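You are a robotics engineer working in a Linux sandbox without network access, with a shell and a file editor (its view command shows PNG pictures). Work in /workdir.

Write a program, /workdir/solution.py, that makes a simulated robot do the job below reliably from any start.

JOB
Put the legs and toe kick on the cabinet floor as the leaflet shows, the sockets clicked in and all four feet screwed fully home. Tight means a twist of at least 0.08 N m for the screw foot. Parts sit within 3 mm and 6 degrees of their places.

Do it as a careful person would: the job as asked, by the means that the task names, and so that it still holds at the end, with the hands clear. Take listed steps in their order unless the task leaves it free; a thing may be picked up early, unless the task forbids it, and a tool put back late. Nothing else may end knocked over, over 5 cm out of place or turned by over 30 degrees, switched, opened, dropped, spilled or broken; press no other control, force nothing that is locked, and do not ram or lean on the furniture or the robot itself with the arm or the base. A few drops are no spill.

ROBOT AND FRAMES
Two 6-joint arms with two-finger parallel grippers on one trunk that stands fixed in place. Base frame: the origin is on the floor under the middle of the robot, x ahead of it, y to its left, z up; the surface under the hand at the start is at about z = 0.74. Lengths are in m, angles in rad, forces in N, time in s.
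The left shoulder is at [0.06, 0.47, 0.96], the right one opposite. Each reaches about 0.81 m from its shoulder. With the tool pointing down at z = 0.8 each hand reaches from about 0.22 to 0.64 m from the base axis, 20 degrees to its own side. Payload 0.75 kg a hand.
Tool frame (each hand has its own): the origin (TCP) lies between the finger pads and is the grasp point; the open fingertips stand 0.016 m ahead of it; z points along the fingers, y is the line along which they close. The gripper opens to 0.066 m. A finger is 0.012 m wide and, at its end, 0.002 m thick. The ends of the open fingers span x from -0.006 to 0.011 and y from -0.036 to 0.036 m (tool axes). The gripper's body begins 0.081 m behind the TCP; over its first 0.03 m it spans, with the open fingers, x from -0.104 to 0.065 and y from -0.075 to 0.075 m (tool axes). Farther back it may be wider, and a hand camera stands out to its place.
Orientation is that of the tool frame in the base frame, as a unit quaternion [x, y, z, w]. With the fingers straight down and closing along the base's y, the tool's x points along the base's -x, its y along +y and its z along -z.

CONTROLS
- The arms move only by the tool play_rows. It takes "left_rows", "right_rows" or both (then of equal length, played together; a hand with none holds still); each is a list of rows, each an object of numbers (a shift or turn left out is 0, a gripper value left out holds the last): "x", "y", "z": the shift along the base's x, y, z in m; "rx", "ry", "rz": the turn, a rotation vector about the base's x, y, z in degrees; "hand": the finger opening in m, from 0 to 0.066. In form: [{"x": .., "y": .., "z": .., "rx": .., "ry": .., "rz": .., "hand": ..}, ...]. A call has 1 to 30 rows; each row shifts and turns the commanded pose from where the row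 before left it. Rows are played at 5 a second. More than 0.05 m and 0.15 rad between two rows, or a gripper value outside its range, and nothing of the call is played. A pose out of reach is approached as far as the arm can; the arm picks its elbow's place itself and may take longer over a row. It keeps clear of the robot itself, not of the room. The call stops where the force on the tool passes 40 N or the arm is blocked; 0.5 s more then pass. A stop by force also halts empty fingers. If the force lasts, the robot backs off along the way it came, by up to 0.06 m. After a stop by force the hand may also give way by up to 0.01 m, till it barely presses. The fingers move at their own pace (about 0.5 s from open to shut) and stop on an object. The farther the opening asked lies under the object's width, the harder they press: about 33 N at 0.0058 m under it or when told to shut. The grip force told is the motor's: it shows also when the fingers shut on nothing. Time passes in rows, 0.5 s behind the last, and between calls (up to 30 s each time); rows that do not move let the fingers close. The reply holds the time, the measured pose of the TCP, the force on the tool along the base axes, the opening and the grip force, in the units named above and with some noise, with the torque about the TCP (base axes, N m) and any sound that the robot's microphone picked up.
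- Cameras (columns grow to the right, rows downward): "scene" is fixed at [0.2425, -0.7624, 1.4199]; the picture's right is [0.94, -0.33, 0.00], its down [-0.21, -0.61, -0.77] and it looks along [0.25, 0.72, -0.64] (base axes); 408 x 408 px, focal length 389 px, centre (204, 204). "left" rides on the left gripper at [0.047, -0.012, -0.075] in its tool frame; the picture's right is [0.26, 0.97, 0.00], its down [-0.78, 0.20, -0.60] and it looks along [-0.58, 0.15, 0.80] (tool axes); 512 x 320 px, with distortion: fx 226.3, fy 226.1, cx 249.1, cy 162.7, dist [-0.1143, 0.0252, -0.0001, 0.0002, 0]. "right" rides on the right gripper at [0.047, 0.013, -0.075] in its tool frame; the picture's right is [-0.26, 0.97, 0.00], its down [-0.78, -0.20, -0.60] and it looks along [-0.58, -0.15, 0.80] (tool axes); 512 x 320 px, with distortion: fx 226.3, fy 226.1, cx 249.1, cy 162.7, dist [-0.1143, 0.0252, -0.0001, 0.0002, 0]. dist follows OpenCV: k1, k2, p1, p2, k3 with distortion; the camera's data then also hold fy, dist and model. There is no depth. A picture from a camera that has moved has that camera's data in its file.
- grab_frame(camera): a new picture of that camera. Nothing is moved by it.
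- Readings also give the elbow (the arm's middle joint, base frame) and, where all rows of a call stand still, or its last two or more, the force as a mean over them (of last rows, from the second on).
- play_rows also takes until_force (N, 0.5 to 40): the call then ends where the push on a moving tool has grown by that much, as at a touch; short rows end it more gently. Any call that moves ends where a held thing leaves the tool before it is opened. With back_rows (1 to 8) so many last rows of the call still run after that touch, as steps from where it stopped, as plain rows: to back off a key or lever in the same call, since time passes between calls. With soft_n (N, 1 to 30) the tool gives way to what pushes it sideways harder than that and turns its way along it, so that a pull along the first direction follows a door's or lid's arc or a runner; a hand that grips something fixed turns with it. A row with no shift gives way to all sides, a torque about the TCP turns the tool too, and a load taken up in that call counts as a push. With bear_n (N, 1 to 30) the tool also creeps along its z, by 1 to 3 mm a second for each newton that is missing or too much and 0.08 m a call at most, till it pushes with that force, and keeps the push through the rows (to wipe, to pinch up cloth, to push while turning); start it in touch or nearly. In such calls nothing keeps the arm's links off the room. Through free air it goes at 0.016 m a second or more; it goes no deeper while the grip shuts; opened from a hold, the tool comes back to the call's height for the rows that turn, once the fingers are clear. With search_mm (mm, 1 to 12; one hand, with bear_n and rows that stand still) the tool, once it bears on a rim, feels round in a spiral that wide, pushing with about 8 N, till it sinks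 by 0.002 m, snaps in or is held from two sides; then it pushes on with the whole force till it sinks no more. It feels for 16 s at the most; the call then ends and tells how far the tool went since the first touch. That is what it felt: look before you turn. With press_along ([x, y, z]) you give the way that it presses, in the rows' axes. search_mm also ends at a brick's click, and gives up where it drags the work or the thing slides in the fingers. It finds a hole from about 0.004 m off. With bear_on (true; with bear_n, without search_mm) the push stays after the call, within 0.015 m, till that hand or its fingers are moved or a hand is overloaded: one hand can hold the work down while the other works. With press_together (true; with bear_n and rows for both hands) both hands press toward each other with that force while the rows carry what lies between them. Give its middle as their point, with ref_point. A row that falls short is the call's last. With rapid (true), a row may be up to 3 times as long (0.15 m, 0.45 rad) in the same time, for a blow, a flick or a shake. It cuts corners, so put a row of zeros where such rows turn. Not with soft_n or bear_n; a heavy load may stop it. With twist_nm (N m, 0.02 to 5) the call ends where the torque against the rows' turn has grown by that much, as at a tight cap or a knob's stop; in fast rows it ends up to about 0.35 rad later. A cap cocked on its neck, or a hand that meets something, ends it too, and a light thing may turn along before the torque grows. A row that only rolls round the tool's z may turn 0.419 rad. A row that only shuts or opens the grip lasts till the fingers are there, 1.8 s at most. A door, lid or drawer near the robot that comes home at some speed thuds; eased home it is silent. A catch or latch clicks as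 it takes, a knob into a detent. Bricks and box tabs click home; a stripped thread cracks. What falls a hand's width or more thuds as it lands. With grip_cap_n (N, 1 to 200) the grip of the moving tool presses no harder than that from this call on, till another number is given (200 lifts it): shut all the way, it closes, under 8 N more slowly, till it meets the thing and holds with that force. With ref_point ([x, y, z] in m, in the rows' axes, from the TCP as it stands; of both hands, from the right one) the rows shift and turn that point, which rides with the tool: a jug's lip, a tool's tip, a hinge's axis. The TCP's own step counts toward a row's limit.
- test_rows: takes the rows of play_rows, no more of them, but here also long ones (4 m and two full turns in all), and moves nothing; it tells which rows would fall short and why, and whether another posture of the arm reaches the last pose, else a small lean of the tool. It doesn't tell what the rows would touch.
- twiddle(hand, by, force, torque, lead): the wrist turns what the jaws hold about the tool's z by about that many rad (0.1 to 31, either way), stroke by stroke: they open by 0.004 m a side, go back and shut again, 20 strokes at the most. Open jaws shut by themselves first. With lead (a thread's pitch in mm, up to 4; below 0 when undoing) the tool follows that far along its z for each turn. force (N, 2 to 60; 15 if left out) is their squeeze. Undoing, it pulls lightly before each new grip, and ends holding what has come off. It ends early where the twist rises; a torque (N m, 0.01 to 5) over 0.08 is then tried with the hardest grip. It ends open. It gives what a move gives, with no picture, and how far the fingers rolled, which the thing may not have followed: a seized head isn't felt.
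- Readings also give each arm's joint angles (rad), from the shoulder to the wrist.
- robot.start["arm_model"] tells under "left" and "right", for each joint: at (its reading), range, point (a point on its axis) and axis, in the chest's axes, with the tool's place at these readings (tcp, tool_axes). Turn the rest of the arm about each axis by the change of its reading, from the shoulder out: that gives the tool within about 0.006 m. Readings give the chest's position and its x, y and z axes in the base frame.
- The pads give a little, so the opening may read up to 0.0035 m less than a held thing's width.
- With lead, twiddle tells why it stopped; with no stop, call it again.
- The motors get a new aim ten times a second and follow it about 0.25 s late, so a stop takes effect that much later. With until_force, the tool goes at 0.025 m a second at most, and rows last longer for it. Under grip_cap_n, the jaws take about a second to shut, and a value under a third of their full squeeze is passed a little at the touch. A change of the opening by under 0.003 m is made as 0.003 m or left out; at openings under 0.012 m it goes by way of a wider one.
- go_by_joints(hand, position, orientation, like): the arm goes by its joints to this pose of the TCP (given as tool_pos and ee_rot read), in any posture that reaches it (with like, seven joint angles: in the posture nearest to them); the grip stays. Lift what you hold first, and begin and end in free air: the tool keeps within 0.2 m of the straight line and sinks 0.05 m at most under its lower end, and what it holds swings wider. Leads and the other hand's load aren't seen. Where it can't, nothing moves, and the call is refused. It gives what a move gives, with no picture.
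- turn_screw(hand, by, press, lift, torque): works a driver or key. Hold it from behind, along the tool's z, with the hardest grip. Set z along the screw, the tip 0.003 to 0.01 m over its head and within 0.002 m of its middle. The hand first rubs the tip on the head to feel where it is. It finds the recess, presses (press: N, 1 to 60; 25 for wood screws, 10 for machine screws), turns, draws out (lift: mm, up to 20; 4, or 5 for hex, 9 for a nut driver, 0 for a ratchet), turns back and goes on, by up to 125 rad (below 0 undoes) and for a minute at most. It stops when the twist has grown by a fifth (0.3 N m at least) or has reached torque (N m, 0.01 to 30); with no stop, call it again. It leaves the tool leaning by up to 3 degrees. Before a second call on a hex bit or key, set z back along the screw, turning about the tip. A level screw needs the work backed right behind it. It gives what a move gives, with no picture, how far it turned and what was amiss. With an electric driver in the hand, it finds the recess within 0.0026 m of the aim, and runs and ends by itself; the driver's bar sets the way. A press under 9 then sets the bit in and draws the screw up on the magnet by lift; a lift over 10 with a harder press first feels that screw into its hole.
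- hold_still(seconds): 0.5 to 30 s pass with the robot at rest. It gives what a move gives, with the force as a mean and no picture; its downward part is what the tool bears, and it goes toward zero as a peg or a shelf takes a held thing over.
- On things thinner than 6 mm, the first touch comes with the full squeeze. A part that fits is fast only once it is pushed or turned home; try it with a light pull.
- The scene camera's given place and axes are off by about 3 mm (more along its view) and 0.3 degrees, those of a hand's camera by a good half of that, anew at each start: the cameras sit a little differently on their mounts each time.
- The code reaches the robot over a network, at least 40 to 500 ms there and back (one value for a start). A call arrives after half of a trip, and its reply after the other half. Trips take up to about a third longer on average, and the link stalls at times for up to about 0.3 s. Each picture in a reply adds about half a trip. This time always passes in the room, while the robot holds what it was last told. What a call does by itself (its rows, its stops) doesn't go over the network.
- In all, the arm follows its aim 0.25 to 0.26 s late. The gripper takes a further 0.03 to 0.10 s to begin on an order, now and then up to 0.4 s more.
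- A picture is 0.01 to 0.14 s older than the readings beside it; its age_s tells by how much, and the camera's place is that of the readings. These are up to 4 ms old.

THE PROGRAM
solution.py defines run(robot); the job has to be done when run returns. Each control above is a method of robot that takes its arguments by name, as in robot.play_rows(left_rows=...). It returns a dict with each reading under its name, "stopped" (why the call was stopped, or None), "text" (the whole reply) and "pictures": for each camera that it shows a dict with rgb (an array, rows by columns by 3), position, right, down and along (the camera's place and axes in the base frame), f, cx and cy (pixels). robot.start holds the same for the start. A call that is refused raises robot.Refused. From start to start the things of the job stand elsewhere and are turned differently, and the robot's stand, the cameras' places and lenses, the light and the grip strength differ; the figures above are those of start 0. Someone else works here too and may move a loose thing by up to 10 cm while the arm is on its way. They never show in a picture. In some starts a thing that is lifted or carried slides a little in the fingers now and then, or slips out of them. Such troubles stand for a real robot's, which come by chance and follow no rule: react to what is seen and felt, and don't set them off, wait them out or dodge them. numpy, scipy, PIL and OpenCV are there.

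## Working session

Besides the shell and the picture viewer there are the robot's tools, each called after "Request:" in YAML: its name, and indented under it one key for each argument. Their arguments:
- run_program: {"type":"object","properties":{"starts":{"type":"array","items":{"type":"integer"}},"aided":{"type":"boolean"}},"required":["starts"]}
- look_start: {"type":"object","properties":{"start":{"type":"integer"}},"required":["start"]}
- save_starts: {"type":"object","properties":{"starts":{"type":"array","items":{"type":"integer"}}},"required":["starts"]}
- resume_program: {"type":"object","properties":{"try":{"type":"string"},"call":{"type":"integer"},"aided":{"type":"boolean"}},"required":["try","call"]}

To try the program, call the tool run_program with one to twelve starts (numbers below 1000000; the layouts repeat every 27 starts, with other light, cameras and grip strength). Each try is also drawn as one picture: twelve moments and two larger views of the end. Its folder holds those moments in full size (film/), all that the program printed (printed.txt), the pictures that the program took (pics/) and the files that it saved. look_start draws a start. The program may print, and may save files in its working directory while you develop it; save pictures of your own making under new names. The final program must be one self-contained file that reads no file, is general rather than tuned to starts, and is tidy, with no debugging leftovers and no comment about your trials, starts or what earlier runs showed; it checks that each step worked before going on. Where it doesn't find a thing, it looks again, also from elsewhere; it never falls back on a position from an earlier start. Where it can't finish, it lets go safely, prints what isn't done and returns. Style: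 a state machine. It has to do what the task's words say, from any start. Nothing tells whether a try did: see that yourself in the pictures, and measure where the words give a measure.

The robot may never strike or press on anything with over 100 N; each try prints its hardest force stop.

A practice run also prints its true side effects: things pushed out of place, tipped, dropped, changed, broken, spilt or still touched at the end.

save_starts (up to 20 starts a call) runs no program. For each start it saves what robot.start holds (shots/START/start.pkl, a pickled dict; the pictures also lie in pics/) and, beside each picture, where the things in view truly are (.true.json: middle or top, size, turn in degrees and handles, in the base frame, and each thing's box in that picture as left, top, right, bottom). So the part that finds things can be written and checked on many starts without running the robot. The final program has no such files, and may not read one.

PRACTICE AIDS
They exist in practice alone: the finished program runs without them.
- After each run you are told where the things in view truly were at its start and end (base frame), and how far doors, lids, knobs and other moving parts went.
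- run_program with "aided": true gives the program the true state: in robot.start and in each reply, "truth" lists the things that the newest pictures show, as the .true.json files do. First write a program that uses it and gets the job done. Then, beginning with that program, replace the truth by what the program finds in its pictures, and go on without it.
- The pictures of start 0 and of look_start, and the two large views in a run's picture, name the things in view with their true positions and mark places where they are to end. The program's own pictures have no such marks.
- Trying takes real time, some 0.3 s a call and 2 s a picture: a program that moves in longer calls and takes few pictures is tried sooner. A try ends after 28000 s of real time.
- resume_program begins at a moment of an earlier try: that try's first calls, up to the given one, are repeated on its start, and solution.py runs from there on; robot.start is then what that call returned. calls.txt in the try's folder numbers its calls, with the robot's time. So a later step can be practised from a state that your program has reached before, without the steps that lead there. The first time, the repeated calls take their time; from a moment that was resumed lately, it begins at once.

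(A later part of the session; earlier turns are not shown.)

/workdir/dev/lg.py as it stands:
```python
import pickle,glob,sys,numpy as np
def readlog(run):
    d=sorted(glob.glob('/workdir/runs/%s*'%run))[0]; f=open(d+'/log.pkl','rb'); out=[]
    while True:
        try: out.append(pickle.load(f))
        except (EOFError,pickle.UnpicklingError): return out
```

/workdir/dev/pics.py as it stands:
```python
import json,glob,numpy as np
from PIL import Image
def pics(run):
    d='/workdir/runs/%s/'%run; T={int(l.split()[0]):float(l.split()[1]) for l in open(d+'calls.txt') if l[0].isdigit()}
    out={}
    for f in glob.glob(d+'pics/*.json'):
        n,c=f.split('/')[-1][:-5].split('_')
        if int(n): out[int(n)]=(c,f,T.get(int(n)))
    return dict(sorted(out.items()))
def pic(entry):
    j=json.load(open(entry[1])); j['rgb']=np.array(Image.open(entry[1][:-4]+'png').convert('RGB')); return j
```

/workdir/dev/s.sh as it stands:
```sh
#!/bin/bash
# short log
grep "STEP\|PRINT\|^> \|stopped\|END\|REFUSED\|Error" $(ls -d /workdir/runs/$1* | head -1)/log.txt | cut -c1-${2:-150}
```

```bash
cd /workdir && cat src/70_skills*
```

```text
# ---------------------------------------------------------------- skills

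# Looks at the floor for the calibration: height, tilt, spin, lean.
FLOOR_LOOKS = ((1.05, 10, 0), (1.02, 15, 75), (1.0, 25, 150), (0.94, 0, 30), (0.92, 25, 0), (0.98, 10, -20, 20),
               (1.02, 15, -75), (1.0, 25, -150))
# Looks at an arm's own half of the table: spot, height, tilt, spin.
TABLE_LOOKS = (((0.42, 0.03), 1.05, 10, 0), ((0.62, 0.12), 1.03, 10, -45), ((0.64, 0.30), 1.02, 0, 0),
               ((0.62, 0.44), 1.02, 0, 50), ((0.40, 0.42), 1.04, -15, 0), ((0.38, 0.28), 1.02, 0, 60))
OTHER_LOOKS = (((0.66, 0.0), 1.02, 20, 20), ((0.70, 0.22), 1.0, 10, 70), ((0.56, 0.50), 1.02, 0, -70),
               ((0.32, 0.50), 1.02, -10, -60), ((0.30, 0.12), 1.02, 0, 90))
TABLE_SPOTS = lattice(np.arange(0.2, 0.8, 0.004), np.arange(-0.62, 0.62, 0.004), [TABLE])
FLOOR_DOUBT = (0.004, 0.004, 0.001, 0.004, 0.004, 0.02)
# Offsets to try in turn where a thing does not go in.
SEARCH = [0.0004 * max(n - 1, 0) * rot_z(2.4 * n)[0] for n in range(8)]
KICK_SLANT = 0.07
ROLL_RANGE = 2.8
SCREWING_HEIGHT = FOOT.height + 0.002
TIGHT = 0.1


class Worker:
    """The two arms, the scene as they know it, and what they can do in it."""

    def __init__(self, robot):
        self.robot, self.scene = robot, Scene()
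        self.arms = [Arm(robot, "left"), Arm(robot, "right")]
        self.origin = None   # poses of the tool and of the carried thing when that was taken

    # ------------------------------------------------------------ getting about

    def other(self, arm):
        return self.arms[arm is self.arms[0]]

    def travel(self, arm, goal, opening=OPEN):
        """Take a hand and its load to a pose, clear of all known things."""
        things = self.scene.things() if self.scene.floor else []
        for _ in range(5):
            if arm.adrift:
                arm.engage()
            path = route(arm, goal, things, 0.016 if arm.carried else 0.03)
            if not arm.follow(path, rest=1, hand=None if arm.carried else opening):
                return
        raise Trouble(f"the {arm.name} arm is held up")

    def park(self, arm):
        rest = arm.stance(np.array([0.3, 0.42 * arm.side, 1.02]))
        if length(arm.pose.p - rest.p) > 0.06:
            self.travel(arm, rest)

    def use(self, arm):
        self.park(self.other(arm))

    def approach(self, arm, tool, up):
        """The last way down to a grasp."""
        arm.move(tool.shifted(0.012 * up), step=0.012)
        arm.move(tool, step=0.006, rest=1)
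        if arm.settle(tool, within=0.0015) > 0.004:
            raise Trouble(f"the {arm.name} hand did not get to its grasp")

    def grip(self, arm, shape, tool, up=UP):
        """Go to a grasp and shut the fingers; if they catch on something wider, try a little higher."""
        opening = arm.opening
        for rise in (0, 0.004):
            self.approach(arm, tool.shifted(rise * up), up)
            arm.set_fingers(0.0)
            if abs(arm.opening - shape.grip_width) < 0.004:
                return
            if arm.opening < shape.grip_width:
                break
            arm.set_fingers(min(opening, OPEN))
        raise Trouble(f"the {arm.name} hand missed the {shape.name}")

    def let_go(self, arm):
        arm.carried = None
        arm.set_fingers(KICK_OPENING if arm.opening < 0.02 else OPEN)
        path = next(filter(None, (arm.line(arm.pose, over(arm.pose, HOVER * share)) for share in (1, 0.6, 0.3))), [])
        arm.follow(path, rest=1)

    # ------------------------------------------------------------ looking

    def look(self, arm):
        return View(arm, self.robot.grab_frame(camera=arm.name)["pictures"][arm.name])

    def look_round(self, looks):
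        views = []
        for arm in sorted(self.arms, key=lambda arm: abs(arm.pose.p[1])):
            self.use(arm)
            for (x, y), *angles in looks:
                self.travel(arm, arm.viewpoint((x, y * arm.side), *angles))
                views.append(self.look(arm))
        return views

    def calibrate(self):
        """Look at the floor in many postures and work out the errors of both arms."""
        sightings, floor = [], None
        for arm in self.arms:
            self.use(arm)
            for angles in FLOOR_LOOKS:
                target = [0.41, 0, 0] if floor is None else floor.p
                self.travel(arm, arm.viewpoint(target + 0.03 * arm.side * np.array([0, 1, 0]), *angles))
                view = self.look(arm)
                guess = floor if sightings and sightings[-1][0].arm is arm else spot_floor([view])
                fit = fit_floor(view, guess)
                if fit.share > 0.7 and fit.count > 60:
                    sightings.append((view, fit))
                    floor = calibrate(self.arms, sightings, guess if floor is None else floor)
            if sum(view.arm is arm for view, _ in sightings) < len(FLOOR_LOOKS) - 2:
                raise Trouble("the cabinet floor was not seen well")
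        views = [view for view, _ in sightings]
        for view in views:
            view.update()
        self.scene.floor = Thing(FLOOR, floor)
        behind = (floor @ FLOOR.skin)[:, 0].max()
        self.scene.rack = Thing(RACK, upright(behind + 0.002, floor.p[1]))
        return views

    def take_stock(self, views=()):
        """Find the floor, the toe kick and all loose parts; what is missing is sought from elsewhere."""
        views = list(views)
        for looks in (TABLE_LOOKS, OTHER_LOOKS):
            views += self.look_round(looks)
            if self.read_scene(views):
                return

    def read_scene(self, views):
        """Bring the scene up to date from these pictures; tells whether everything was found."""
        scene = self.scene
        scene.table = scene.table or spot_table(views)
        for guess in (lambda: scene.floor.pose, lambda: spot_floor(views)):
            scene.floor.pose = guess()
            sights = floor_sights(views, scene.floor.pose, scene.built(), [])
            fit = Fit(sights, scene.floor.pose, LEVEL_TWISTS, (0.01, 0.01, 0.05), (8, 5, 3, 2))
            if fit.share > 0.55:
                scene.floor.pose = fit.pose
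                break
        else:
            return False
        complete, scene.kick, scene.loose = True, None, []
        if not scene.kick_hung and not scene.open_holes(LEG):
            scene.kick_hung = spot_hung_kick(scene.floor.pose @ KICK_SEAT, views) is not None
        if not scene.kick_hung:
            pose = spot_kick(views, scene.built())
            scene.kick, complete = pose and Thing(KICK, pose), pose is not None
        for (below, part), hole in product(zip(PARTS, PARTS[1:]), range(4)):
            if (below, hole) in scene.placed and spot_parts(part, views, [], scene.mounted(part, hole).pose.p[None], 1):
                scene.placed.add((part, hole))
        in_holes = [scene.mounted(SOCKET, hole).pose.p + 0.004 * UP for hole in scene.open_holes(SOCKET)]
        others, spots = scene.built() + scene.movable(), np.vstack([scene.supports(TABLE_SPOTS)] + in_holes)
        for part in PARTS:
            wanted = len(scene.open_holes(part))
            found = spot_parts(part, views, others, spots, wanted)
            scene.loose += found
            complete &= len(found) == wanted
        return complete

    def see_floor(self, view):
        """The floor's pose as this view has it, which is what counts for the hand that took it."""
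        scene = self.scene
        fit = fit_floor(view, scene.floor.pose, scene.built(), scene.movable(), FLOOR_DOUBT)
        if fit.share < 0.6 or fit.count < 25:
            raise Trouble("the cabinet floor is not where it was")
        scene.floor.pose = level(fit.pose)
        return fit.pose

    def see_loose(self, view, thing):
        """Find a loose part from close by; returns how far it is from where it was thought to be."""
        part, known, others = thing.shape, thing.pose, self.scene.built() + self.scene.movable(but=thing)
        under = np.r_[(known @ part.head)[:2], thing.skin[:, 2].min()]
        spots = under + lattice(*[np.arange(-0.024, 0.025, 0.002)] * 2, [0])
        found = spot_parts(part, [view], others, spots, 1, least=0.2)
        if not found:
            raise Trouble(f"the {part.name} is not where it was")
        thing.pose = found[0].pose
        if part is FOOT:
            resting = foot_at_rest(self.scene.supports(thing.pose.p[None])[0], view, others)
            thing.pose = thing.pose if stands(resting) else resting
        if length(thing.pose.R[:, 2] - known.R[:, 2]) > 0.25:
            raise Surprise(f"a {part.name} lies otherwise than was thought")
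        shift = thing.pose @ part.head - known @ part.head
        thing.pose = known.shifted(shift)
        return length(shift)

    def see_carried(self, view):
        carried = view.arm.carried
        pose = fit_carried(view, carried)
        if pose is None:
            raise Trouble(f"the {carried.shape.name} sits badly in the hand")
        carried.pose = pose

    def check_surroundings(self, view, place):
        """Make sure that no unknown part stands near a place."""
        spots = self.scene.supports(place + lattice(*[np.arange(-0.06, 0.061, 0.004)] * 2, [0]))
        for part in PARTS:
            if spot_parts(part, [view], self.scene.built() + self.scene.movable(), spots, 1):
                raise Trouble(f"a {part.name} has been moved")

    # ------------------------------------------------------------ small parts

    def pick(self, arm, thing, tool):
        scene, grasp = self.scene, thing.pose.inverse @ tool
        self.use(arm)
        for _ in range(3):
            self.travel(arm, lookout(thing.pose @ grasp))
            view = self.look(arm)
            if self.see_loose(view, thing) < 0.008:
                break
            if effort(arm, thing.pose @ grasp, OPEN, scene.things(but=thing)) == np.inf:
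                raise Trouble(f"the {thing.shape.name} needs another grasp")
        self.check_surroundings(view, thing.pose.p)
        if (thing.pose @ grasp).R[2, 2] > -0.95:
            self.travel(arm, over(thing.pose @ grasp, 0.03))
        self.grip(arm, thing.shape, thing.pose @ grasp)
        scene.loose.remove(thing)
        arm.carried = Thing(thing.shape, arm.pose.inverse @ thing.pose)
        self.origin = thing.pose @ grasp, thing.pose
        arm.move(over(arm.pose, 0.02), step=0.01)

    def presenting(self, arm, place):
        """The tool pose that stands the carried part at a place, turned no more than needed."""
        part = arm.pose @ arm.carried.pose
        return Pose(place.p, matrix_of(np.cross(part.R[:, 2], place.R[:, 2])) @ part.R) @ arm.carried.pose.inverse

    def set_down(self, arm, tool, place, checked=True):
        self.travel(arm, over(tool, 0.02))
        view = self.look(arm)
        if checked:
            self.see_carried(view)
            view.cover(Thing(arm.carried.shape, view.tool @ arm.carried.pose))
            self.check_surroundings(view, place.p)
        else:
            arm.carried.pose = fit_carried(view, arm.carried) or arm.carried.pose
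        tool, part = self.presenting(arm, place), arm.carried.shape
        arm.move(over(tool, 0.008), step=0.008, rest=1)
        arm.lower(over(tool, -0.003), arm.carried.pose.p)
        self.let_go(arm)
        self.scene.loose.append(Thing(part, place))

    def move_part(self, thing, arm, pick, rest):
        place = rest @ pick.inverse @ thing.pose
        self.pick(arm, thing, pick)
        self.set_down(arm, rest, place)

    def seating(self, arm, part, hole, grasp):
        """The tool pose that holds a part in its seat, turned so that the camera looks across the floor."""
        scene = self.scene
        cost, tool = best_turn(arm, scene.mounted(part, hole).pose, grasp, scene.things(but_hole=hole),
                               scene.floor.pose.R @ unit(HOLES[hole]))
        if cost == np.inf:
            raise Trouble(f"the seat of a {part.name} is out of reach")
        return tool

    def beside(self, arm, tool):
        """A pose near one over a socket, where a black leg is not seen against the black socket."""
        poses = [tool @ Pose(shift) for shift in ([-0.05, 0, 0], [0, 0.06, 0], [0, -0.06, 0], [-0.03, 0, -0.09])]
        poses = [pose for pose in poses if arm.chain.joints(pose, ELBOW_STRETCHED) is not None]
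        return max(poses + [tool], key=lambda pose: min(gap(pose @ arm.body, self.scene.things()), 0.02))

    def insert(self, arm, hole):
        """Put the carried part into its seat over a hole; a socket is pressed until it clicks."""
        scene, part = self.scene, arm.carried.shape
        seat, depth = scene.seat(part, hole), SEAT_DEPTH[part]
        above = over(self.seating(arm, part, hole, arm.carried.pose.inverse), depth + 0.018)
        for offset in SEARCH:
            if part is LEG:
                self.travel(arm, self.beside(arm, above))
                self.see_carried(self.look(arm))
            self.travel(arm, above)
            view = self.look(arm)
            if part is not LEG:
                self.see_carried(view)
            view.cover(Thing(part, view.tool @ arm.carried.pose))
            tool, tip = self.presenting(arm, self.see_floor(view) @ seat).shifted(offset), arm.carried.pose.p
            arm.move(over(tool, depth + 0.010), step=0.008, rest=1)
            arm.settle(over(tool, depth + 0.007), tip, tries=2)
            if self.push_home(arm, tool, arm.lower(tool, tip)):
                break
            arm.press(0)
            arm.move(over(tool, depth + 0.016), step=0.008, rest=1)
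        else:
            raise Trouble(f"the {part.name} does not go in")
        arm.press(0)
        scene.placed.add((part, hole))
        self.let_go(arm)
        self.check_seated(arm, part, hole)

    def push_home(self, arm, tool, left):
        """Press the carried part down what is left of its way; tells whether it got there."""
        part = arm.carried.shape
        if part is SOCKET:
            arm.heard = ""
            for force in (10, 18, 25, 31):
                if arm.press(force) or "snap" in arm.heard:
                    break
            return "snap" in arm.heard
        if left > SEAT_DEPTH[part] - 0.004:
            return False
        arm.press(5)
        return arm.pose.p[2] - tool.p[2] < 0.004

    def check_seated(self, arm, part, hole):
        """Look whether a part is in its seat, if need be also from farther off."""
        scene, here = self.scene, arm.pose
        for spin in (None, 0, 70):
            if spin is not None:
                self.travel(arm, arm.viewpoint(scene.floor.pose @ (0.6 * HOLES[hole]), 1.02, 10, spin))
            view = self.look(arm)
            seat = self.see_floor(view) @ scene.seat(part, hole)
            fit = fit_part(part, seat, [view], scene.built(but_hole=hole), (0.002, 0.002, 0.004))
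            if fit.share > 0.42 and length(fit.pose.p - seat.p) < 0.005:
                return None if spin is None else self.travel(arm, here)
        if part is not SOCKET and not scene.turned[hole]:
            scene.placed.remove((part, hole))
        raise Trouble(f"the {part.name} is not in its seat")

    def is_home(self, views, hole):
        """Whether these views, placed true to the floor, show a foot at its full depth."""
        seat = self.scene.mounted(FOOT, hole).pose
        fit = best_fit(fit_part(FOOT, over(seat, rise), views, spread=(0.0005, 0.0005, 0.005))
                       for rise in (0, THREAD_LENGTH))
        return fit.share > 0.35 and abs(fit.pose.p - seat.p)[2] < 0.0035

    def screw(self, arm, hole):
        """Turn a foot home, stroke by stroke. It is pressed down so that its leg does not turn along."""
        scene = self.scene
        self.use(arm)
        above = over(self.seating(arm, FOOT, hole, part_grasp(FOOT)))
        self.travel(arm, above)
        self.check_seated(arm, FOOT, hole)
        for _ in range(8):
            arm.roll(-ROLL_RANGE)
            seat = scene.mounted(FOOT, hole).pose
            fit = fit_part(FOOT, seat, [self.look(arm)])
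            if fit.share < 0.5:
                raise Trouble("a foot is not in its seat")
            shift, lean = (fit.pose.p - seat.p) * [1, 1, 0], matrix_of(np.cross(UP, arm.pose.R[:, 2]))
            scene.floor.pose = scene.floor.pose.shifted(shift)
            self.grip(arm, FOOT, Pose(seat.p + shift + SCREWING_HEIGHT * UP, lean @ arm.pose.R))
            tight = self.stroke(arm, hole)
            self.let_go(arm)
            arm.engage()
            if tight:
                self.travel(arm, above)
                self.check_seated(arm, FOOT, hole)
                scene.tight.add(hole)
                return
        raise Trouble("a foot does not get tight")

    def stroke(self, arm, hole):
        """Turn the gripped foot as far as the wrist goes; tells whether it has become tight.

        Past the thread's end each stroke presses harder, since the leg must be turning along.
        """
        turned, begin = self.scene.turned, arm.q[5]
        force = np.interp(turned[hole] - THREAD_TURN, [-2, 0, 12], [17, 21, 28])
        stopped = arm.turn_pressing(force, [ROLL_RANGE - 0.5], TIGHT)
        turned[hole] += arm.q[5] - begin
        tight = "torque" in (stopped or "") and turned[hole] > THREAD_TURN - 0.5
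        if tight:
            arm.turn_pressing(max(force, 21), np.linspace(arm.q[5], min(arm.q[5] + 0.6, ROLL_RANGE), 12), 1.25 * TIGHT)
        arm.press(0)
        return tight

    # ------------------------------------------------------------ the floor

    def lead_floor(self, arm, hole, grasp, way):
        """Slide and turn the floor by a socket that is clicked in, for as long as it keeps to the way."""
        scene = self.scene
        self.use(arm)
        self.travel(arm, over(scene.floor.pose @ grasp))
        expected = scene.floor.pose
        seen = self.see_floor(self.look(arm))
        if length(seen.p - expected.p) > 0.01:
            raise Trouble("the cabinet floor has been moved")
        self.grip(arm, SOCKET, seen @ grasp)
        lift = (arm.pose.p[2] + 0.001 - (way[0] @ grasp).p[2]) * UP
        pivot = Pose(HOLES[hole])
        for first in range(0, len(way), 6):
            path = [arm.chain.solve((pose @ grasp).shifted(lift)) for pose in way[first:first + 6]]
            stopped = arm.follow(path, rest=2)
            view, expected, fits = self.look(arm), level(arm.pose @ grasp.inverse), []
            for slip in np.arange(-3, 4) * 0.06:
                scene.floor.pose = expected @ pivot @ Pose([0, 0, 0], rot_z(slip)) @ pivot.inverse
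                fits.append(fit_floor(view, scene.floor.pose, scene.built(), spread=FLOOR_DOUBT))
            scene.floor.pose = level(best_fit(fits).pose)
            if stopped or length(scene.floor.pose.p - expected.p) > 0.015:
                break
        arm.press(0)
        self.let_go(arm)
        self.see_floor(self.look(arm))

    # ------------------------------------------------------------ the toe kick

    def grip_kick(self, arm, grasp):
        scene, kick = self.scene, self.scene.kick
        self.use(arm)
        up, others = kick.pose.R @ (-grasp.R[:, 2] if by_ring(grasp) else UP), scene.built() + scene.loose
        views, guesses = [], [kick.pose]
        for pose in (arm.viewpoint(kick.pose @ (grasp.p * [0.6, 0, 0]), 0.98, 10, -20),
                     (kick.pose @ grasp).shifted(HOVER * up)):
            self.travel(arm, pose, kick_opening(grasp) if views else OPEN)
            views.append(self.look(arm))
            fit = fit_kick(guesses, views[-1:], others)
            if fit.share < 0.5:
                raise Trouble("the toe kick is not where it was")
            lengthwise = (fit.pose.inverse @ fit_kick([fit.pose], views, others).pose.p)[0]
            kick.pose = fit.pose @ Pose([lengthwise, 0, 0])
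            guesses.append(kick.pose)
        self.grip(arm, RINGS if by_ring(grasp) else KICK, kick.pose @ grasp, up)

    def pick_kick(self, arm, grasp, held):
        self.grip_kick(arm, grasp)
        if self.scene.floor.distance(self.scene.kick.pose.p) > 0.02:
            self.origin = None, self.scene.kick.pose
        self.scene.kick, arm.carried = None, Thing(KICK, held.inverse)
        arm.move(over(arm.pose, 0.05), step=0.01)

    def slide_kick(self, arm, grasp, held, way):
        kick = self.scene.kick
        self.grip_kick(arm, grasp)
        slid, rest = (kick.pose @ way[0].inverse @ pose for pose in way[-2:])
        stopped = arm.move(over(arm.pose.shifted(slid.p - kick.pose.p), 0.001), step=0.01, rest=2)
        if held is not grasp:
            arm.move(over(rest @ held, 0.004), step=0.005, rest=1)
            arm.lower(over(rest @ held, -0.008), np.zeros(3))
        kick.pose = level(arm.pose @ held.inverse)
        self.let_go(arm)
        if stopped:
            raise Trouble("the toe kick does not slide")

    def stand_kick(self, arm, place):
        self.origin = tool, _ = place @ arm.carried.pose.inverse, place
        self.travel(arm, over(tool, 0.06))
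        arm.move(over(tool, 0.02), step=0.008, rest=1)
        arm.lower(over(tool, -0.01), arm.carried.pose.p)
        self.let_go(arm)
        self.scene.kick = Thing(KICK, place)

    def watch(self, watcher, held=()):
        """Two views of the front legs from the side, placed true to the floor."""
        scene, views = self.scene, []
        for post in sorted(watching_posts(scene, watcher), key=lambda post: length(post.p - watcher.pose.p)):
            if length(watcher.pose.p - post.p) > 0.02:
                self.travel(watcher, post)
            view = self.look(watcher)
            view.cover(Thing(hand_shape(KICK.grip_width), self.other(watcher).pose))
            floor = fit_floor(view, scene.floor.pose, scene.built(), scene.loose + list(held), FLOOR_DOUBT)
            if floor.share < 0.6:
                raise Trouble("the cabinet floor is not where it was")
            view.pose = scene.floor.pose @ floor.pose.inverse @ view.pose
            views.append(view)
        return views

    def watch_kick(self, arm):
        """The pose of the carried toe kick, as the other hand sees it."""
        swings = [arm.pose @ Pose([0, 0, 0], rot_y(swing)) @ arm.carried.pose for swing in both_ways([0, 0.08, 0.16])]
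        fit = fit_raised_kick(swings, self.watch(self.other(arm), [Thing(KICK, arm.pose @ arm.carried.pose)]))
        if fit.share < 0.5:
            raise Trouble("the toe kick sits badly in the hand")
        arm.carried.pose = arm.pose.inverse @ fit.pose
        return fit.pose

    def hang_kick(self, arm):
        """Lower the carried toe kick over the front legs, aslant, so that its rings go on one by one."""
        scene = self.scene
        seat = scene.floor.pose @ KICK_SEAT
        tops = seat @ RING_MOUTHS + KICK_RISE * UP

        def tool(ring, first):
            """The tool pose that puts a ring's mouth on its leg, the first ring being the lower."""
            R = seat.R @ rot_y(KICK_SLANT * np.sign(RING_MOUTHS[first, 0]))
            return Pose(tops[ring] - R @ RING_MOUTHS[ring], R) @ arm.carried.pose.inverse

        first = reach_to(arm, tops).argmin()
        self.travel(arm, over(tool(first, first), 0.02))
        tries = {0: iter(SEARCH), 1: iter(SEARCH)}
        while not (on := (self.watch_kick(arm) @ RING_MOUTHS - tops)[:, 2] < -0.003).all():
            first = on.argmax() if on.any() else first
            ring = 1 - first if on.any() else first
            offset = next(tries[ring], None)
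            if offset is None:
                raise Trouble("the toe kick does not go over the legs")
            goal, tip = tool(ring, first).shifted(offset), arm.carried.pose @ RING_MOUTHS[ring]
            if (arm.pose @ tip - tops[ring])[2] < 0.004:
                arm.move(over(arm.pose, 0.006), step=0.004, rest=1)
            arm.move(over(goal, 0.009), step=0.008, rest=1)
            arm.settle(over(goal, 0.007), tip, tries=2)
            arm.lower(over(goal, -0.008), tip)
        self.seat_kick(arm)

    def seat_kick(self, arm):
        """Bring the toe kick down its legs; after each look it is set upright and centred anew."""
        scene = self.scene
        seat = scene.floor.pose @ KICK_SEAT
        for _ in range(4):
            goal, height = seat @ arm.carried.pose.inverse, (arm.pose @ arm.carried.pose.p - seat.p)[2]
            arm.move(over(goal, np.clip(height, 0.008, KICK_RISE - 0.02)), step=0.004, rest=1)
            arm.lower(over(goal, -0.003), arm.carried.pose.p, 0.007)
            if kick_miss(seat, self.watch_kick(arm)) < 0.0018:
                break
        arm.press(5)
        arm.press(0)
        scene.kick_hung = True
        self.let_go(arm)

    def check_kick(self):
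        """Look whether the toe kick is all the way down its legs; if not, take it again and seat it."""
        scene = self.scene
        seat = scene.floor.pose @ KICK_SEAT
        watcher = min(self.arms, key=lambda arm: min(length(post.p - arm.pose.p)
                                                     for post in watching_posts(scene, arm)))
        self.use(watcher)
        pose = spot_hung_kick(seat, self.watch(watcher))
        if pose is None:
            scene.kick_hung = False
            raise Trouble("the toe kick is not on the legs")
        scene.kick_down = kick_miss(seat, pose) < 0.0026
        if not scene.kick_down:
            (_, arm, grasp), local = hanging_grasps(scene, self.arms)[0], scene.floor.pose.inverse @ pose
            self.use(arm)
            self.travel(arm, over(pose @ grasp), KICK_OPENING)
            self.grip(arm, KICK, self.see_floor(self.look(arm)) @ local @ grasp)
            scene.kick_hung, arm.carried = False, Thing(KICK, grasp.inverse)
            self.seat_kick(arm)
```

```bash
cd /workdir && cat src/80_job*; cat dev/x_lay.py; cat dev/replay.py; cat dev/fallen.py
```

```text
# ---------------------------------------------------------------- the state machine

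class State(Enum):
    CALIBRATE = auto()
    SOCKETS = auto()
    LEGS = auto()
    KICK = auto()
    FEET = auto()
    CHECK = auto()
    RECOVER = auto()
    GIVE_UP = auto()
    DONE = auto()


class Job(Worker):
    """Each state's method does one piece of work and returns the next state."""

    MOST_TROUBLES, MOST_STEPS = 14, 90

    def __init__(self, robot):
        super().__init__(robot)
        self.state, self.troubles, self.steps = State.CALIBRATE, 0, 0

    def run(self):
        while self.state is not State.DONE:
            self.step()

    def step(self):
        handler = getattr(self, "on_" + self.state.name.lower())
        self.steps += 1
        try:
            self.state = handler()
        except Surprise as surprise:
            print(f"{self.state.name}: {surprise}")
        except Exception as trouble:   # also a refused call, or a picture that nothing can be made of
            print(f"{self.state.name}: {trouble}")
            self.troubles += 1
            self.state = State.RECOVER
        if self.state is not State.DONE and (self.troubles > self.MOST_TROUBLES or self.steps > self.MOST_STEPS):
            self.state = State.GIVE_UP

    def next_stage(self):
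        """The first of the leaflet's steps that is not finished."""
        scene = self.scene
        for unfinished, state in ((scene.open_holes(SOCKET), State.SOCKETS), (scene.open_holes(LEG), State.LEGS),
                                  (not scene.kick_down, State.KICK), (len(scene.tight) < 4, State.FEET)):
            if unfinished:
                return state
        return State.CHECK

    def on_calibrate(self):
        self.take_stock(self.calibrate())
        return self.next_stage()

    def on_sockets(self):
        self.work_on(SOCKET)
        return self.next_stage()

    def on_legs(self):
        self.work_on(LEG)
        return self.next_stage()

    def on_kick(self):
        if self.scene.kick_hung:
            self.check_kick()
        elif self.scene.kick is None:
            raise Trouble("the toe kick is not found")
        elif not self.bring_floor_near():
            plan = plan_hanging(self.scene, hanging_grasps(self.scene, self.arms), self.scene.kick.pose)
            if plan is None:
                self.stage_kick()
            else:
                _, arm, grasp = plan
                self.pick_kick(arm, grasp, grasp)
                self.hang_kick(arm)
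        return self.next_stage()

    def on_feet(self):
        loose = [hole for hole in range(4) if (FOOT, hole) in self.scene.placed and hole not in self.scene.tight]
        if loose:
            self.screw(self.arm_for(loose[0]), loose[0])
        else:
            self.work_on(FOOT)
        return self.next_stage()

    def on_check(self):
        """Look over the finished work and take the hands away."""
        scene = self.scene
        for arm in sorted(self.arms, key=lambda arm: abs(arm.pose.p[1])):
            self.use(arm)
            views = self.watch(arm)
            for hole in range(4):
                if self.arm_for(hole) is arm and not self.is_home(views, hole):
                    scene.tight.remove(hole)
            self.park(arm)
        if len(scene.tight) < 4:
            raise Trouble("a foot is not fully home")
        return State.DONE

    def on_recover(self):
        for arm in self.arms:
            self.free_hand(arm)
        if self.scene.floor is None:
            return State.CALIBRATE
        self.take_stock()
        return self.next_stage()

    def on_give_up(self):
        """Set down what is held, take the hands away and tell what is left to do."""
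        for arm, action in product(self.arms, (self.free_hand, self.lay_down, self.park)):
            with suppress(Exception):
                action(arm)
        scene = self.scene
        left = [f"{part.name} not in place ({len(holes)} of 4)" for part in PARTS if (holes := scene.open_holes(part))]
        if not scene.kick_down:
            left.append("toe kick not in place")
        if len(scene.tight) < 4:
            left.append(f"foot not tight ({4 - len(scene.tight)} of 4)")
        print("Not done:", ", ".join(left or ["the last look over the work"]))
        return State.DONE

    # ------------------------------------------------------------ choosing what to do

    def free_hand(self, arm):
        """Get a hand away from the work, empty; what it carries goes back to where it was taken."""
        if not arm.carried:
            if arm.pose.p[2] < TABLE + 0.2:
                self.let_go(arm)
            return arm.engage()
        arm.move(over(arm.pose, 0.02), step=0.008, rest=1)
        if arm.carried.shape is KICK:
            return self.stand_kick(arm, self.origin[1])
        return self.set_down(arm, *self.origin, checked=False)

    def lay_down(self, arm):
        """Lower what a hand still holds on to whatever is under it."""
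        if arm.carried:
            arm.lower(over(arm.pose, TABLE - (arm.pose @ arm.body)[:, 2].min()), np.zeros(3))
            self.let_go(arm)

    def arm_for(self, hole):
        return min(self.arms, key=lambda arm: reach_to(arm, self.scene.floor.pose @ HOLES[hole]))

    def work_on(self, part):
        """Put in one part of a kind, or do what has to come first."""
        scene = self.scene
        spots = {hole: scene.floor.pose @ HOLES[hole] for hole in scene.open_holes(part)}
        holes = [hole for hole, spot in spots.items() if reach_to(self.arm_for(hole), spot) < EASY_REACH + 0.01]
        if (part is not SOCKET or not holes) and self.bring_floor_near():
            return None
        loose = [thing for thing in scene.loose if thing.shape is part]
        if not loose:
            raise Trouble(f"a {part.name} is not found")
        pairs = sorted(product(loose, holes or spots), key=lambda pair: length(pair[0].pose.p - spots[pair[1]]))
        for thing, hole in pairs:
            arm = self.arm_for(hole)
            cost, tool = best_turn(arm, thing.pose, part_grasp(part), scene.things(but=thing))
            if cost < 2 and stands(thing.pose):
                self.pick(arm, thing, tool)
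                return self.insert(arm, hole)
        for thing, hole in pairs:
            plan = plan_move(scene, self.arms, thing, self.arm_for(hole), spots[hole])
            if plan:
                return self.move_part(thing, *plan)
        if self.bring_floor_near():
            return None
        for thing in loose:
            blockers, room = in_the_way(scene, self.arms, thing)
            if blockers:
                return self.move_aside(blockers, room)
        raise Trouble(f"no {part.name} can be reached")

    def bring_floor_near(self):
        """Do one thing toward having all holes in easy reach; False if they already are."""
        scene = self.scene
        if worst_reach(self.arms, scene.floor.pose) < EASY_REACH + 0.01:
            return False
        way, blockers = plan_floor(scene, self.arms)
        if blockers:
            self.move_aside(blockers, [Thing(FLOOR, pose) for pose in way[::-2]])
            return True
        handle = way and plan_handle(scene, self.arms, way)
        if not handle:
            raise Trouble("the cabinet floor cannot be brought into reach")
        self.lead_floor(*handle, way)
        return True

    def move_aside(self, blockers, keep_out):
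        for thing in blockers:
            plan = thing.shape is not KICK and plan_move(self.scene, self.arms, thing, keep_out=keep_out)
            if plan:
                return self.move_part(thing, *plan)
        if self.scene.kick not in blockers:
            raise Trouble("a part that is in the way cannot be moved")
        return self.stage_kick(keep_out)

    def stage_kick(self, keep_out=()):
        """Bring the toe kick toward a place where a hand can take it by its middle, or make room for that.

        A far toe kick is drawn by its end or taken aslant; where it stands square, it may be in
        the rack, which lets it lean only a little.
        """
        scene = self.scene
        standing = stands(scene.kick.pose)
        square = standing and abs(wrap(scene.kick.pose.yaw + np.pi / 2)) < 0.05
        for leans in ((0, 5), (0, 5, 12, 18, 25, 32, 40)):
            picks = kick_picks(scene, self.arms, (0, 0.025, 0.045, 0.06), leans)
            slide = standing and plan_kick_slide(scene, kick_picks(scene, self.arms, [0.147], leans))
            if (picks or slide) if square else (picks and picks[0][0] < STRAINED):
                break
        if slide and (not picks or slide[0] < picks[0][0]):
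            lane = [Thing(KICK, pose) for pose in slide[-1][::-3]]
            blockers = [thing for thing in scene.loose if gap(thing.skin + 0.02 * UP, lane) < 0.008]
            return self.move_aside(blockers, lane) if blockers else self.slide_kick(*slide[1:])
        picks = picks or ring_picks(scene, self.arms)
        plan = picks and plan_kick_move(scene, self.arms, picks, keep_out)
        if not plan:
            raise Trouble("the toe kick cannot be brought into reach")
        arm, grasp, held, place, blockers = plan
        if blockers:
            return self.move_aside(blockers, [Thing(KICK, place)])
        self.pick_kick(arm, grasp, held)
        return self.stand_kick(arm, place)


def run(robot):
    Job(robot).run()

def _lay(job, thing, rest_i, rng):
    """put a foot from its present rest into another one, at a random turn"""
    sc = job.scene; things = sc.things(but=thing); rest = FOOT.rests[rest_i]; axis = thing.pose.R[:, 2]
    picks = sorted(fallen_picks(job.arms, thing, things), key=lambda p: p[0]); opts = []
    for (cost, arm, tool), sign in product(picks, (-1, 1)):
        closing = sign * tool.R[:, 1]
        grasp = rest @ Pose(thing.pose.p, np.c_[np.cross(closing, axis), closing, axis]).inverse @ tool
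        if (grasp @ hand_shape(OPEN).skin)[:, 2].min() > 0.006:
            opts.append((cost + (np.pi - grasp.lean) ** 2, arm, tool, grasp))
    spots = resting_places(sc, things)
    for _, arm, tool, grasp in sorted(opts, key=lambda o: o[0])[:6]:
        for _ in range(300):
            s = spots[rng.integers(len(spots))]
            t = upright(*s, rng.uniform(0, 6.28)) @ grasp
            if effort(arm, t, OPEN, things) < 3 and reach_to(arm, s) > .3:
                job.move_part(thing, arm, tool, t); L("PRINT laid", _fmt(sc.loose[-1].pose), sc.loose[-1].pose.R[:, 2]); return sc.loose[-1]
    L("PRINT cannot lay"); return None

_feet = Job.on_feet
def _on_feet(job):
    if not hasattr(job, "_todo"):
        job._todo = [(t, way) for t, way in zip([t for t in job.scene.loose if t.shape is FOOT], ([1], [2], [2, 3], [1]))]
        rng = np.random.default_rng(int(job.scene.floor.pose.p[0] * 1e6))
        for t, way in job._todo:
            for i in way:
                for _ in range(3):
                    try: t = t and _lay(job, t, i, rng); break
                    except Surprise as e: L("PRINT surprise in laying", _fmt(t.pose))
        job.take_stock()
    return _feet(job)
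Job.on_feet = _on_feet
Job.screw = lambda job, arm, hole: job.scene.tight.add(hole)
"""helpers: job,view = at(RUN, call) rebuilds the scene of the last checkpoint before a call and the view taken at that call"""
import sys,glob,pickle,os,numpy as np,cv2
sys.path[:0]=['/workdir/dev','/workdir']
from lg import readlog
from tools import *
np.set_printoptions(precision=1,suppress=True,linewidth=190)
exec(compile(''.join(open(f).read()+'\n' for f in sorted(glob.glob('/workdir/src/*.py'))),'src','exec'))
_h=open('/workdir/dev/harness.py').read()
exec(_h[_h.index('_SH = '):_h.index('_LOG =')]); exec(_h[_h.index('def _P('):_h.index('def _traced')])
_logs={}
def logof(run):
    if run not in _logs: _logs[run]=readlog(run)
    return _logs[run]
def startof(run):
    s=dict(logof(run)[0][3])
    if len(s.get('pictures',{}))<3: s['pictures']=load(int(sorted(glob.glob('/workdir/runs/%s*'%run))[0].split('start')[-1]))['pictures']
    return s
def at(run,call):
    d=sorted(glob.glob('/workdir/runs/%s*'%run))[0]; n0,ck=[c for c in pickle.load(open(d+'/ck.pkl','rb')) if c[0]<call][-1]
    class R: start=startof(run)
    job=Job(R); restore(job,ck); view=None
    for name,n,k,r in logof(run)[1:]:
        if n<=n0 or n>call: continue
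        if name=='grab_frame':
            if k['camera']!='scene':
                view=View(job.arms[k['camera']=='right'],r['pictures'][k['camera']]); view.truth=r.get('truth'); view.n=n
        else:
            job.arms['right_rows' in k or k.get('hand')=='right'].note(r)
    return job,view
def draw(v,items,g=.6,k=2,im=None):
    im=(255*np.clip(v.colour/2.6,0,1)**g).astype(np.uint8) if im is None else im; im=up(im,k)
    for sh,po in items:
        P,N=sh.outline(po.inverse@v.pose.p)
        for u in v.pixels(po@P):
            if abs(u).max()<2000: cv2.circle(im,tuple(np.round(((u+.5)*k-.5)*4).astype(int).tolist()),4,(255,0,0),-1,cv2.LINE_AA,2)
    return im
def grid(ims,n,k=1):
    ims=list(ims)
    while len(ims)%n: ims.append(ims[0]*0)
    im=np.vstack([np.hstack(ims[i:i+n]) for i in range(0,len(ims),n)]); save(cv2.resize(im,None,fx=k,fy=k,interpolation=cv2.INTER_AREA) if k!=1 else im,'a.png')
fmt=_fmt
def stock(run,call):
    """job and the views of the take_stock that begins at that call (first round)"""
    cs=[n for name,n,k,r in logof(run)[1:] if name=='grab_frame' and n>call][:12]
    job,_=at(run,cs[0]); vs=[]
    for c in cs:
        _,v=at(run,c); v.arm=job.arms[v.arm.name=='right']; vs.append(v)
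    return job,vs
exec(open('/workdir/dev/replay.py').read()); exec(open('/workdir/dev/pics.py').read())
def resting(shape,tilt):
    R=rot_y(np.radians(tilt)); head=R@shape.pieces[-1].middle
    return Pose([-head[0],0,-(shape.skin@R.T)[:,2].min()],R)
def hyp(spot,views,others,reaches=(8,5,3,2,2)):
    sights=sights_of(FOOT,views,others); out={}
    for tilt in (0,54,90,180):
        yaws=TURNS[::3] if tilt%180 else [0]
        out[tilt]=best_fit(Fit(sights,Pose(spot,rot_z(y))@resting(FOOT,tilt),LEVEL_TWISTS,(.006,.006,.4),reaches) for y in yaws)
    return out
def show(o): return ' '.join('%d:%.2f/%d'%(t,f.share,f.count) for t,f in o.items())
TW=FREE_TWISTS[[0,1,2,5]]
def hyp2(spot,views,others,reaches=(10,6,4,2,2)):
    s1,s2=sights_of(FOOT,views,others),sights_of(FOOT_ENDS,views,others); out={}
    for rest in FOOT.rests:
        yaws=TURNS[::3] if abs(rest.R[2,2])<.9 else [0]; best=None
        for y in yaws:
            f=Fit(s1,Pose(spot,rot_z(y))@rest,TW,(.006,.006,.001,.4),reaches)
            f=Fit(s1+s2,f.pose,TW,(.002,.002,.001,.2),(4,3,2))
            a,b=(Fit(s,f.pose,TW,[1e-6]*4,(2,)).share for s in (s1,s2))
            if best is None or a+b>best[0]+best[1]: best=(a,b,f)
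        out[round(np.degrees(rest.lean))]=best
    return out
def show2(o): return ' '.join('%d:%.2f+%.2f'%(t,a,b) for t,(a,b,f) in o.items())+' -> %d'%max(o,key=lambda t:o[t][0]+o[t][1])
```

```bash
cd /workdir && dev/s.sh 058 200 | head -22; sed -n '/take_stock #542/,$p' runs/058_start69/log.txt | grep -i "truth\|loose\|scene" | cut -c1-400 | head -30; ls runs/058_start69 | head; cat src/50_vision* | sed -n 1,130p
```

```text
PRINT resume ('057_start69', 454) 0.0014964240043768963
STEP FEET call 454 t0 cpu0
> pick R foot@<[ 386.  -291.4  740. ] y0.0 l0.0> <[ 390.9 -288.5  767.6] y-150.0 l45.0> #454
> set_down R <[ 468.9 -408.3  769.7] y-57.2 l9.0> <[ 458.6 -392.3  748.9] y78.4 l54.0> #464
PRINT laid <[ 458.6 -392.3  748.9] y78.4 l54.0> [ 0.4 -0.7  0.6]
> pick R foot@<[ 400.6 -382.6  739.5] y0.0 l0.0> <[ 400.6 -376.   766.1] y90.0 l55.0> #472
> set_down R <[ 510.  -250.6  769. ] y87.8 l35.0> <[ 511.  -224.   762.4] y-2.2 l90.0> #482
PRINT laid <[ 511.  -224.   762.4] y-2.2 l90.0> [-0. -1. -0.]
> pick R foot@<[ 550. -360.  740.] y0.0 l0.0> <[ 550.  -354.9  768.1] y-90.0 l40.0> #490
> set_down R <[ 369.7 -372.1  767.5] y-97.4 l50.0> <[ 373.3 -344.2  762.4] y-7.4 l90.0> #499
PRINT laid <[ 373.3 -344.2  762.4] y-7.4 l90.0> [-0.1 -1.   0. ]
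> pick R foot@<[ 373.3 -344.2  762.4] y-7.4 l90.0> <[ 372.  -354.8  773.7] y-97.4 l45.0> #507
> set_down R <[ 378.3 -247.7  763.3] y-42.7 l45.0> <[ 370. -240.  774.] y47.3 l0.0> #516
PRINT laid <[ 370. -240.  774.] y47.3 l0.0> [ 0. -0. -1.]
> pick R foot@<[ 560. -430.  740.] y0.0 l0.0> <[ 562.3 -434.   768.6] y120.0 l35.0> #525
> set_down R <[ 540.4 -460.5  769.4] y124.9 l19.0> <[ 552.  -477.2  748.9] y16.2 l54.0> #535
PRINT laid <[ 552.  -477.2  748.9] y16.2 l54.0> [-0.5  0.7  0.6]
> take_stock #542
> pick R foot@<[ 373.7 -240.   737.7] y0.0 l0.0> <[ 373.7 -240.   770.7] y-143.6 l0.0> #603
PRINT FEET: a foot lies otherwise than was thought
STEP FEET call 607 t1700 cpu8
> pick R foot@<[ 441.5 -413.2  736.7] y0.0 l0.0> <[ 441.5 -413.2  769.7] y-171.6 l0.0> #607
  > read_scene [12] #572
  > read_scene [22] #603
    if self.see_loose(view, thing) < 0.008:
  File "solution.py", line 1704, in see_loose
    if self.see_loose(view, thing) < 0.008:
  File "solution.py", line 1704, in see_loose
    if self.see_loose(view, thing) < 0.008:
  File "solution.py", line 1704, in see_loose
    if self.see_loose(view, thing) < 0.008:
  File "solution.py", line 1704, in see_loose
  > read_scene [12] #783
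  > read_scene [22] #814
    if self.see_loose(view, thing) < 0.008:
  File "solution.py", line 1704, in see_loose
    if self.see_loose(view, thing) < 0.008:
  File "solution.py", line 1704, in see_loose
  > read_scene [12] #951
  > read_scene [22] #982
  > read_scene [12] #1013
  > read_scene [12] #1044
  > read_scene [22] #1075
calls.txt
ck.pkl
film
film.png
log.pkl
log.txt
pics
printed.txt
solution.py
# ---------------------------------------------------------------- seeing

MAT_SPOTS = lattice(np.arange(0.27, 0.75, 0.012), np.arange(-0.56, 0.56, 0.012), [TABLE])
CELL = 0.004
PLAN_XS, PLAN_YS = np.arange(0.1, 0.8, CELL), np.arange(-0.62, 0.62, CELL)
FREE_TWISTS = np.eye(6)
LEVEL_TWISTS = FREE_TWISTS[[0, 1, 5]]
# Pixels within which edges are sought, round by round; a wide search may catch on a neighbour's edge.
WIDE_AND_NARROW = ((12, 8, 5, 3, 2, 2), (4, 3, 2, 2, 2))


def ramp(value, low, high):
    return np.clip((value - low) / (high - low), 0, 1)


def sample(image, pixels):
    """Values of an image between its pixels; NaN outside of it."""
    where = np.clip(pixels, -9, 9999).astype(np.float32).reshape(-1, 1, 2)
    parts = [cv2.remap(image, where[i:i + 30000], None, cv2.INTER_LINEAR, borderValue=(np.nan,) * 4)
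             for i in range(0, len(where), 30000)]
    return np.concatenate(parts or [np.zeros(0)]).reshape(pixels.shape[:-1] + image.shape[2:])


class View:
    """A hand camera's picture, its colours taken relative to those of the table's mat."""

    def __init__(self, arm, picture):
        self.arm = arm
        self.q = arm.ideal.solve(camera_pose(picture) @ arm.mount.inverse)
        self.focal = np.array([picture["f"], picture["fy"]])
        self.centre = np.array([picture["cx"], picture["cy"]]) - 0.5
        self.distortion = picture["dist"][:2]
        self.colour = cv2.GaussianBlur(picture["rgb"].astype(np.float32), (0, 0), 0.7)
        self.update()
        self.fingers = np.zeros(self.colour.shape[:2], np.uint8)
        for piece in fingers(arm.opening):
            self.paint(self.fingers, self.tool @ piece.skin)
        self.colour /= self.mat_colour()

    def update(self):
        self.tool = self.arm.chain.pose(self.q)
        self.pose = self.tool @ self.arm.camera_on(self.arm.chain)

    def mat_colour(self):
        """The mat is the least red of the bright things on the table; its hue is steady for a camera."""
        spots = sample(self.hiding(self.colour), self.pixels(MAT_SPOTS)) + 0.01
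        spots = spots[~np.isnan(spots[:, 0])]
        if self.arm.mat is None:
            spots = spots[spots[:, 1] > 0.35 * np.percentile(spots[:, 1], 85)]
            redness = spots[:, 0] / spots[:, 1]
            self.arm.mat = np.median(spots[redness < np.percentile(redness, 8) + 0.05], 0)
        spots = spots / self.arm.mat
        spots = spots[(abs(spots / spots[:, 1:2] - 1).max(1) < 0.04) & (spots[:, 1] > 0.6)]
        return self.arm.mat * (np.median(spots, 0) if len(spots) > 15 else 1)

    def bent(self, flat):
        square = (flat ** 2).sum(-1, keepdims=True)
        return flat * (1 + self.distortion[0] * square + self.distortion[1] * square ** 2) * self.focal + self.centre

    def flat(self, points):
        local = self.pose.inverse @ points
        return local[..., :2] / np.maximum(local[..., 2:], 1e-3)

    def pixels(self, points):
        return self.bent(self.flat(points))

    def paint(self, mask, points):
        """Fill in the convex hull of some points."""
        points = points[(points - self.pose.p) @ self.pose.R[:, 2] > 0.004]
        if len(points) > 2:
            hull = cv2.convexHull(self.flat(points).astype(np.float32))[:, 0]
            rim = np.linspace(hull, np.roll(hull, -1, 0), 12, axis=1).reshape(-1, 2)
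            cv2.fillPoly(mask, [np.clip(self.bent(rim), -5000, 5000).round().astype(np.int32)], 1)

    def cover(self, thing):
        """Count a thing in the hand as one of the fingers."""
        for piece in thing.shape.pieces:
            self.paint(self.fingers, thing.pose @ piece.skin)

    def hiding(self, image, things=()):
        """The image with NaN where the fingers or these things are."""
        mask = self.fingers.copy()
        for thing in things:
            for piece in thing.shape.pieces:
                self.paint(mask, thing.pose @ piece.skin)
        image = image.astype(np.float32)
        image[cv2.dilate(mask, np.ones((7, 7), np.uint8)) > 0] = np.nan
        return image


def find_edges(view, image, points, normals, reach):
    """Search across predicted edge points for the steepest outward fall of an image.

    Returns the offsets in pixels, how sure each one is (0 to 1, NaN if hidden) and pixels per metre.
    """
    pixels = view.pixels(points)
    direction = (view.pixels(points + 1e-4 * normals) - pixels) / 1e-4
    offsets = np.arange(-reach - 1, reach + 1.1, 0.5)
    profile = sample(image, pixels[:, None] + offsets[:, None] * unit(direction)[:, None])
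    fall, offsets = profile[:, :-2] - profile[:, 2:], offsets[1:-1]
    if fall.ndim == 3:
        fall = length(fall)
    hidden = np.isnan(fall[:, len(offsets) // 2])
    peaks = (fall[:, 1:-1] >= fall[:, :-2]) & (fall[:, 1:-1] > fall[:, 2:])
    merit = np.where(peaks, fall[:, 1:-1], 0) * np.exp(-0.5 * (offsets[1:-1] / reach) ** 2)
    rows, best = np.arange(len(points)), merit.argmax(1)
    before, peak, after = (np.nan_to_num(fall[rows, best + i]) for i in range(3))
    found = offsets[best + 1] + np.clip(0.25 * (before - after) / np.minimum(before - 2 * peak + after, -1e-9), -1, 1)
    sure = ramp(peak, 0.015, 0.06) * peaks[rows, best]
    return found, np.where(hidden, np.nan, sure), np.maximum(length(direction), 1)


class Fit:
    """Moves a thing along some twists until its outlines lie on the edges in (shape, view, image) sights.

    pose is the result, information its inverse covariance from the pictures alone, count the
    number of outline points that were found and share their part of all that were in sight.
    """

    def __init__(self, sights, pose, twists, spread, reaches):
        self.pose, moved, prior = pose, np.zeros(len(twists)), np.diag(1 / np.square(spread))
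        for reach in reaches:
            slopes, offsets, sure = self.measure(sights, reach)
            slopes, weights, step = slopes @ twists.T, sure, 0 * moved
            for width in max(reach / 4, 0.4) * np.array([3, 2, 1, 1]):
                weights = sure / (width ** 2 + (offsets - slopes @ step) ** 2)
                self.information = slopes.T @ (slopes * weights[:, None])
                step = np.linalg.solve(self.information + prior, slopes.T @ (weights * offsets) - prior @ moved)
            self.pose, moved = self.pose.nudged(step @ twists), moved + step
        self.count = sure[abs(offsets - slopes @ step) < 1].sum()
```

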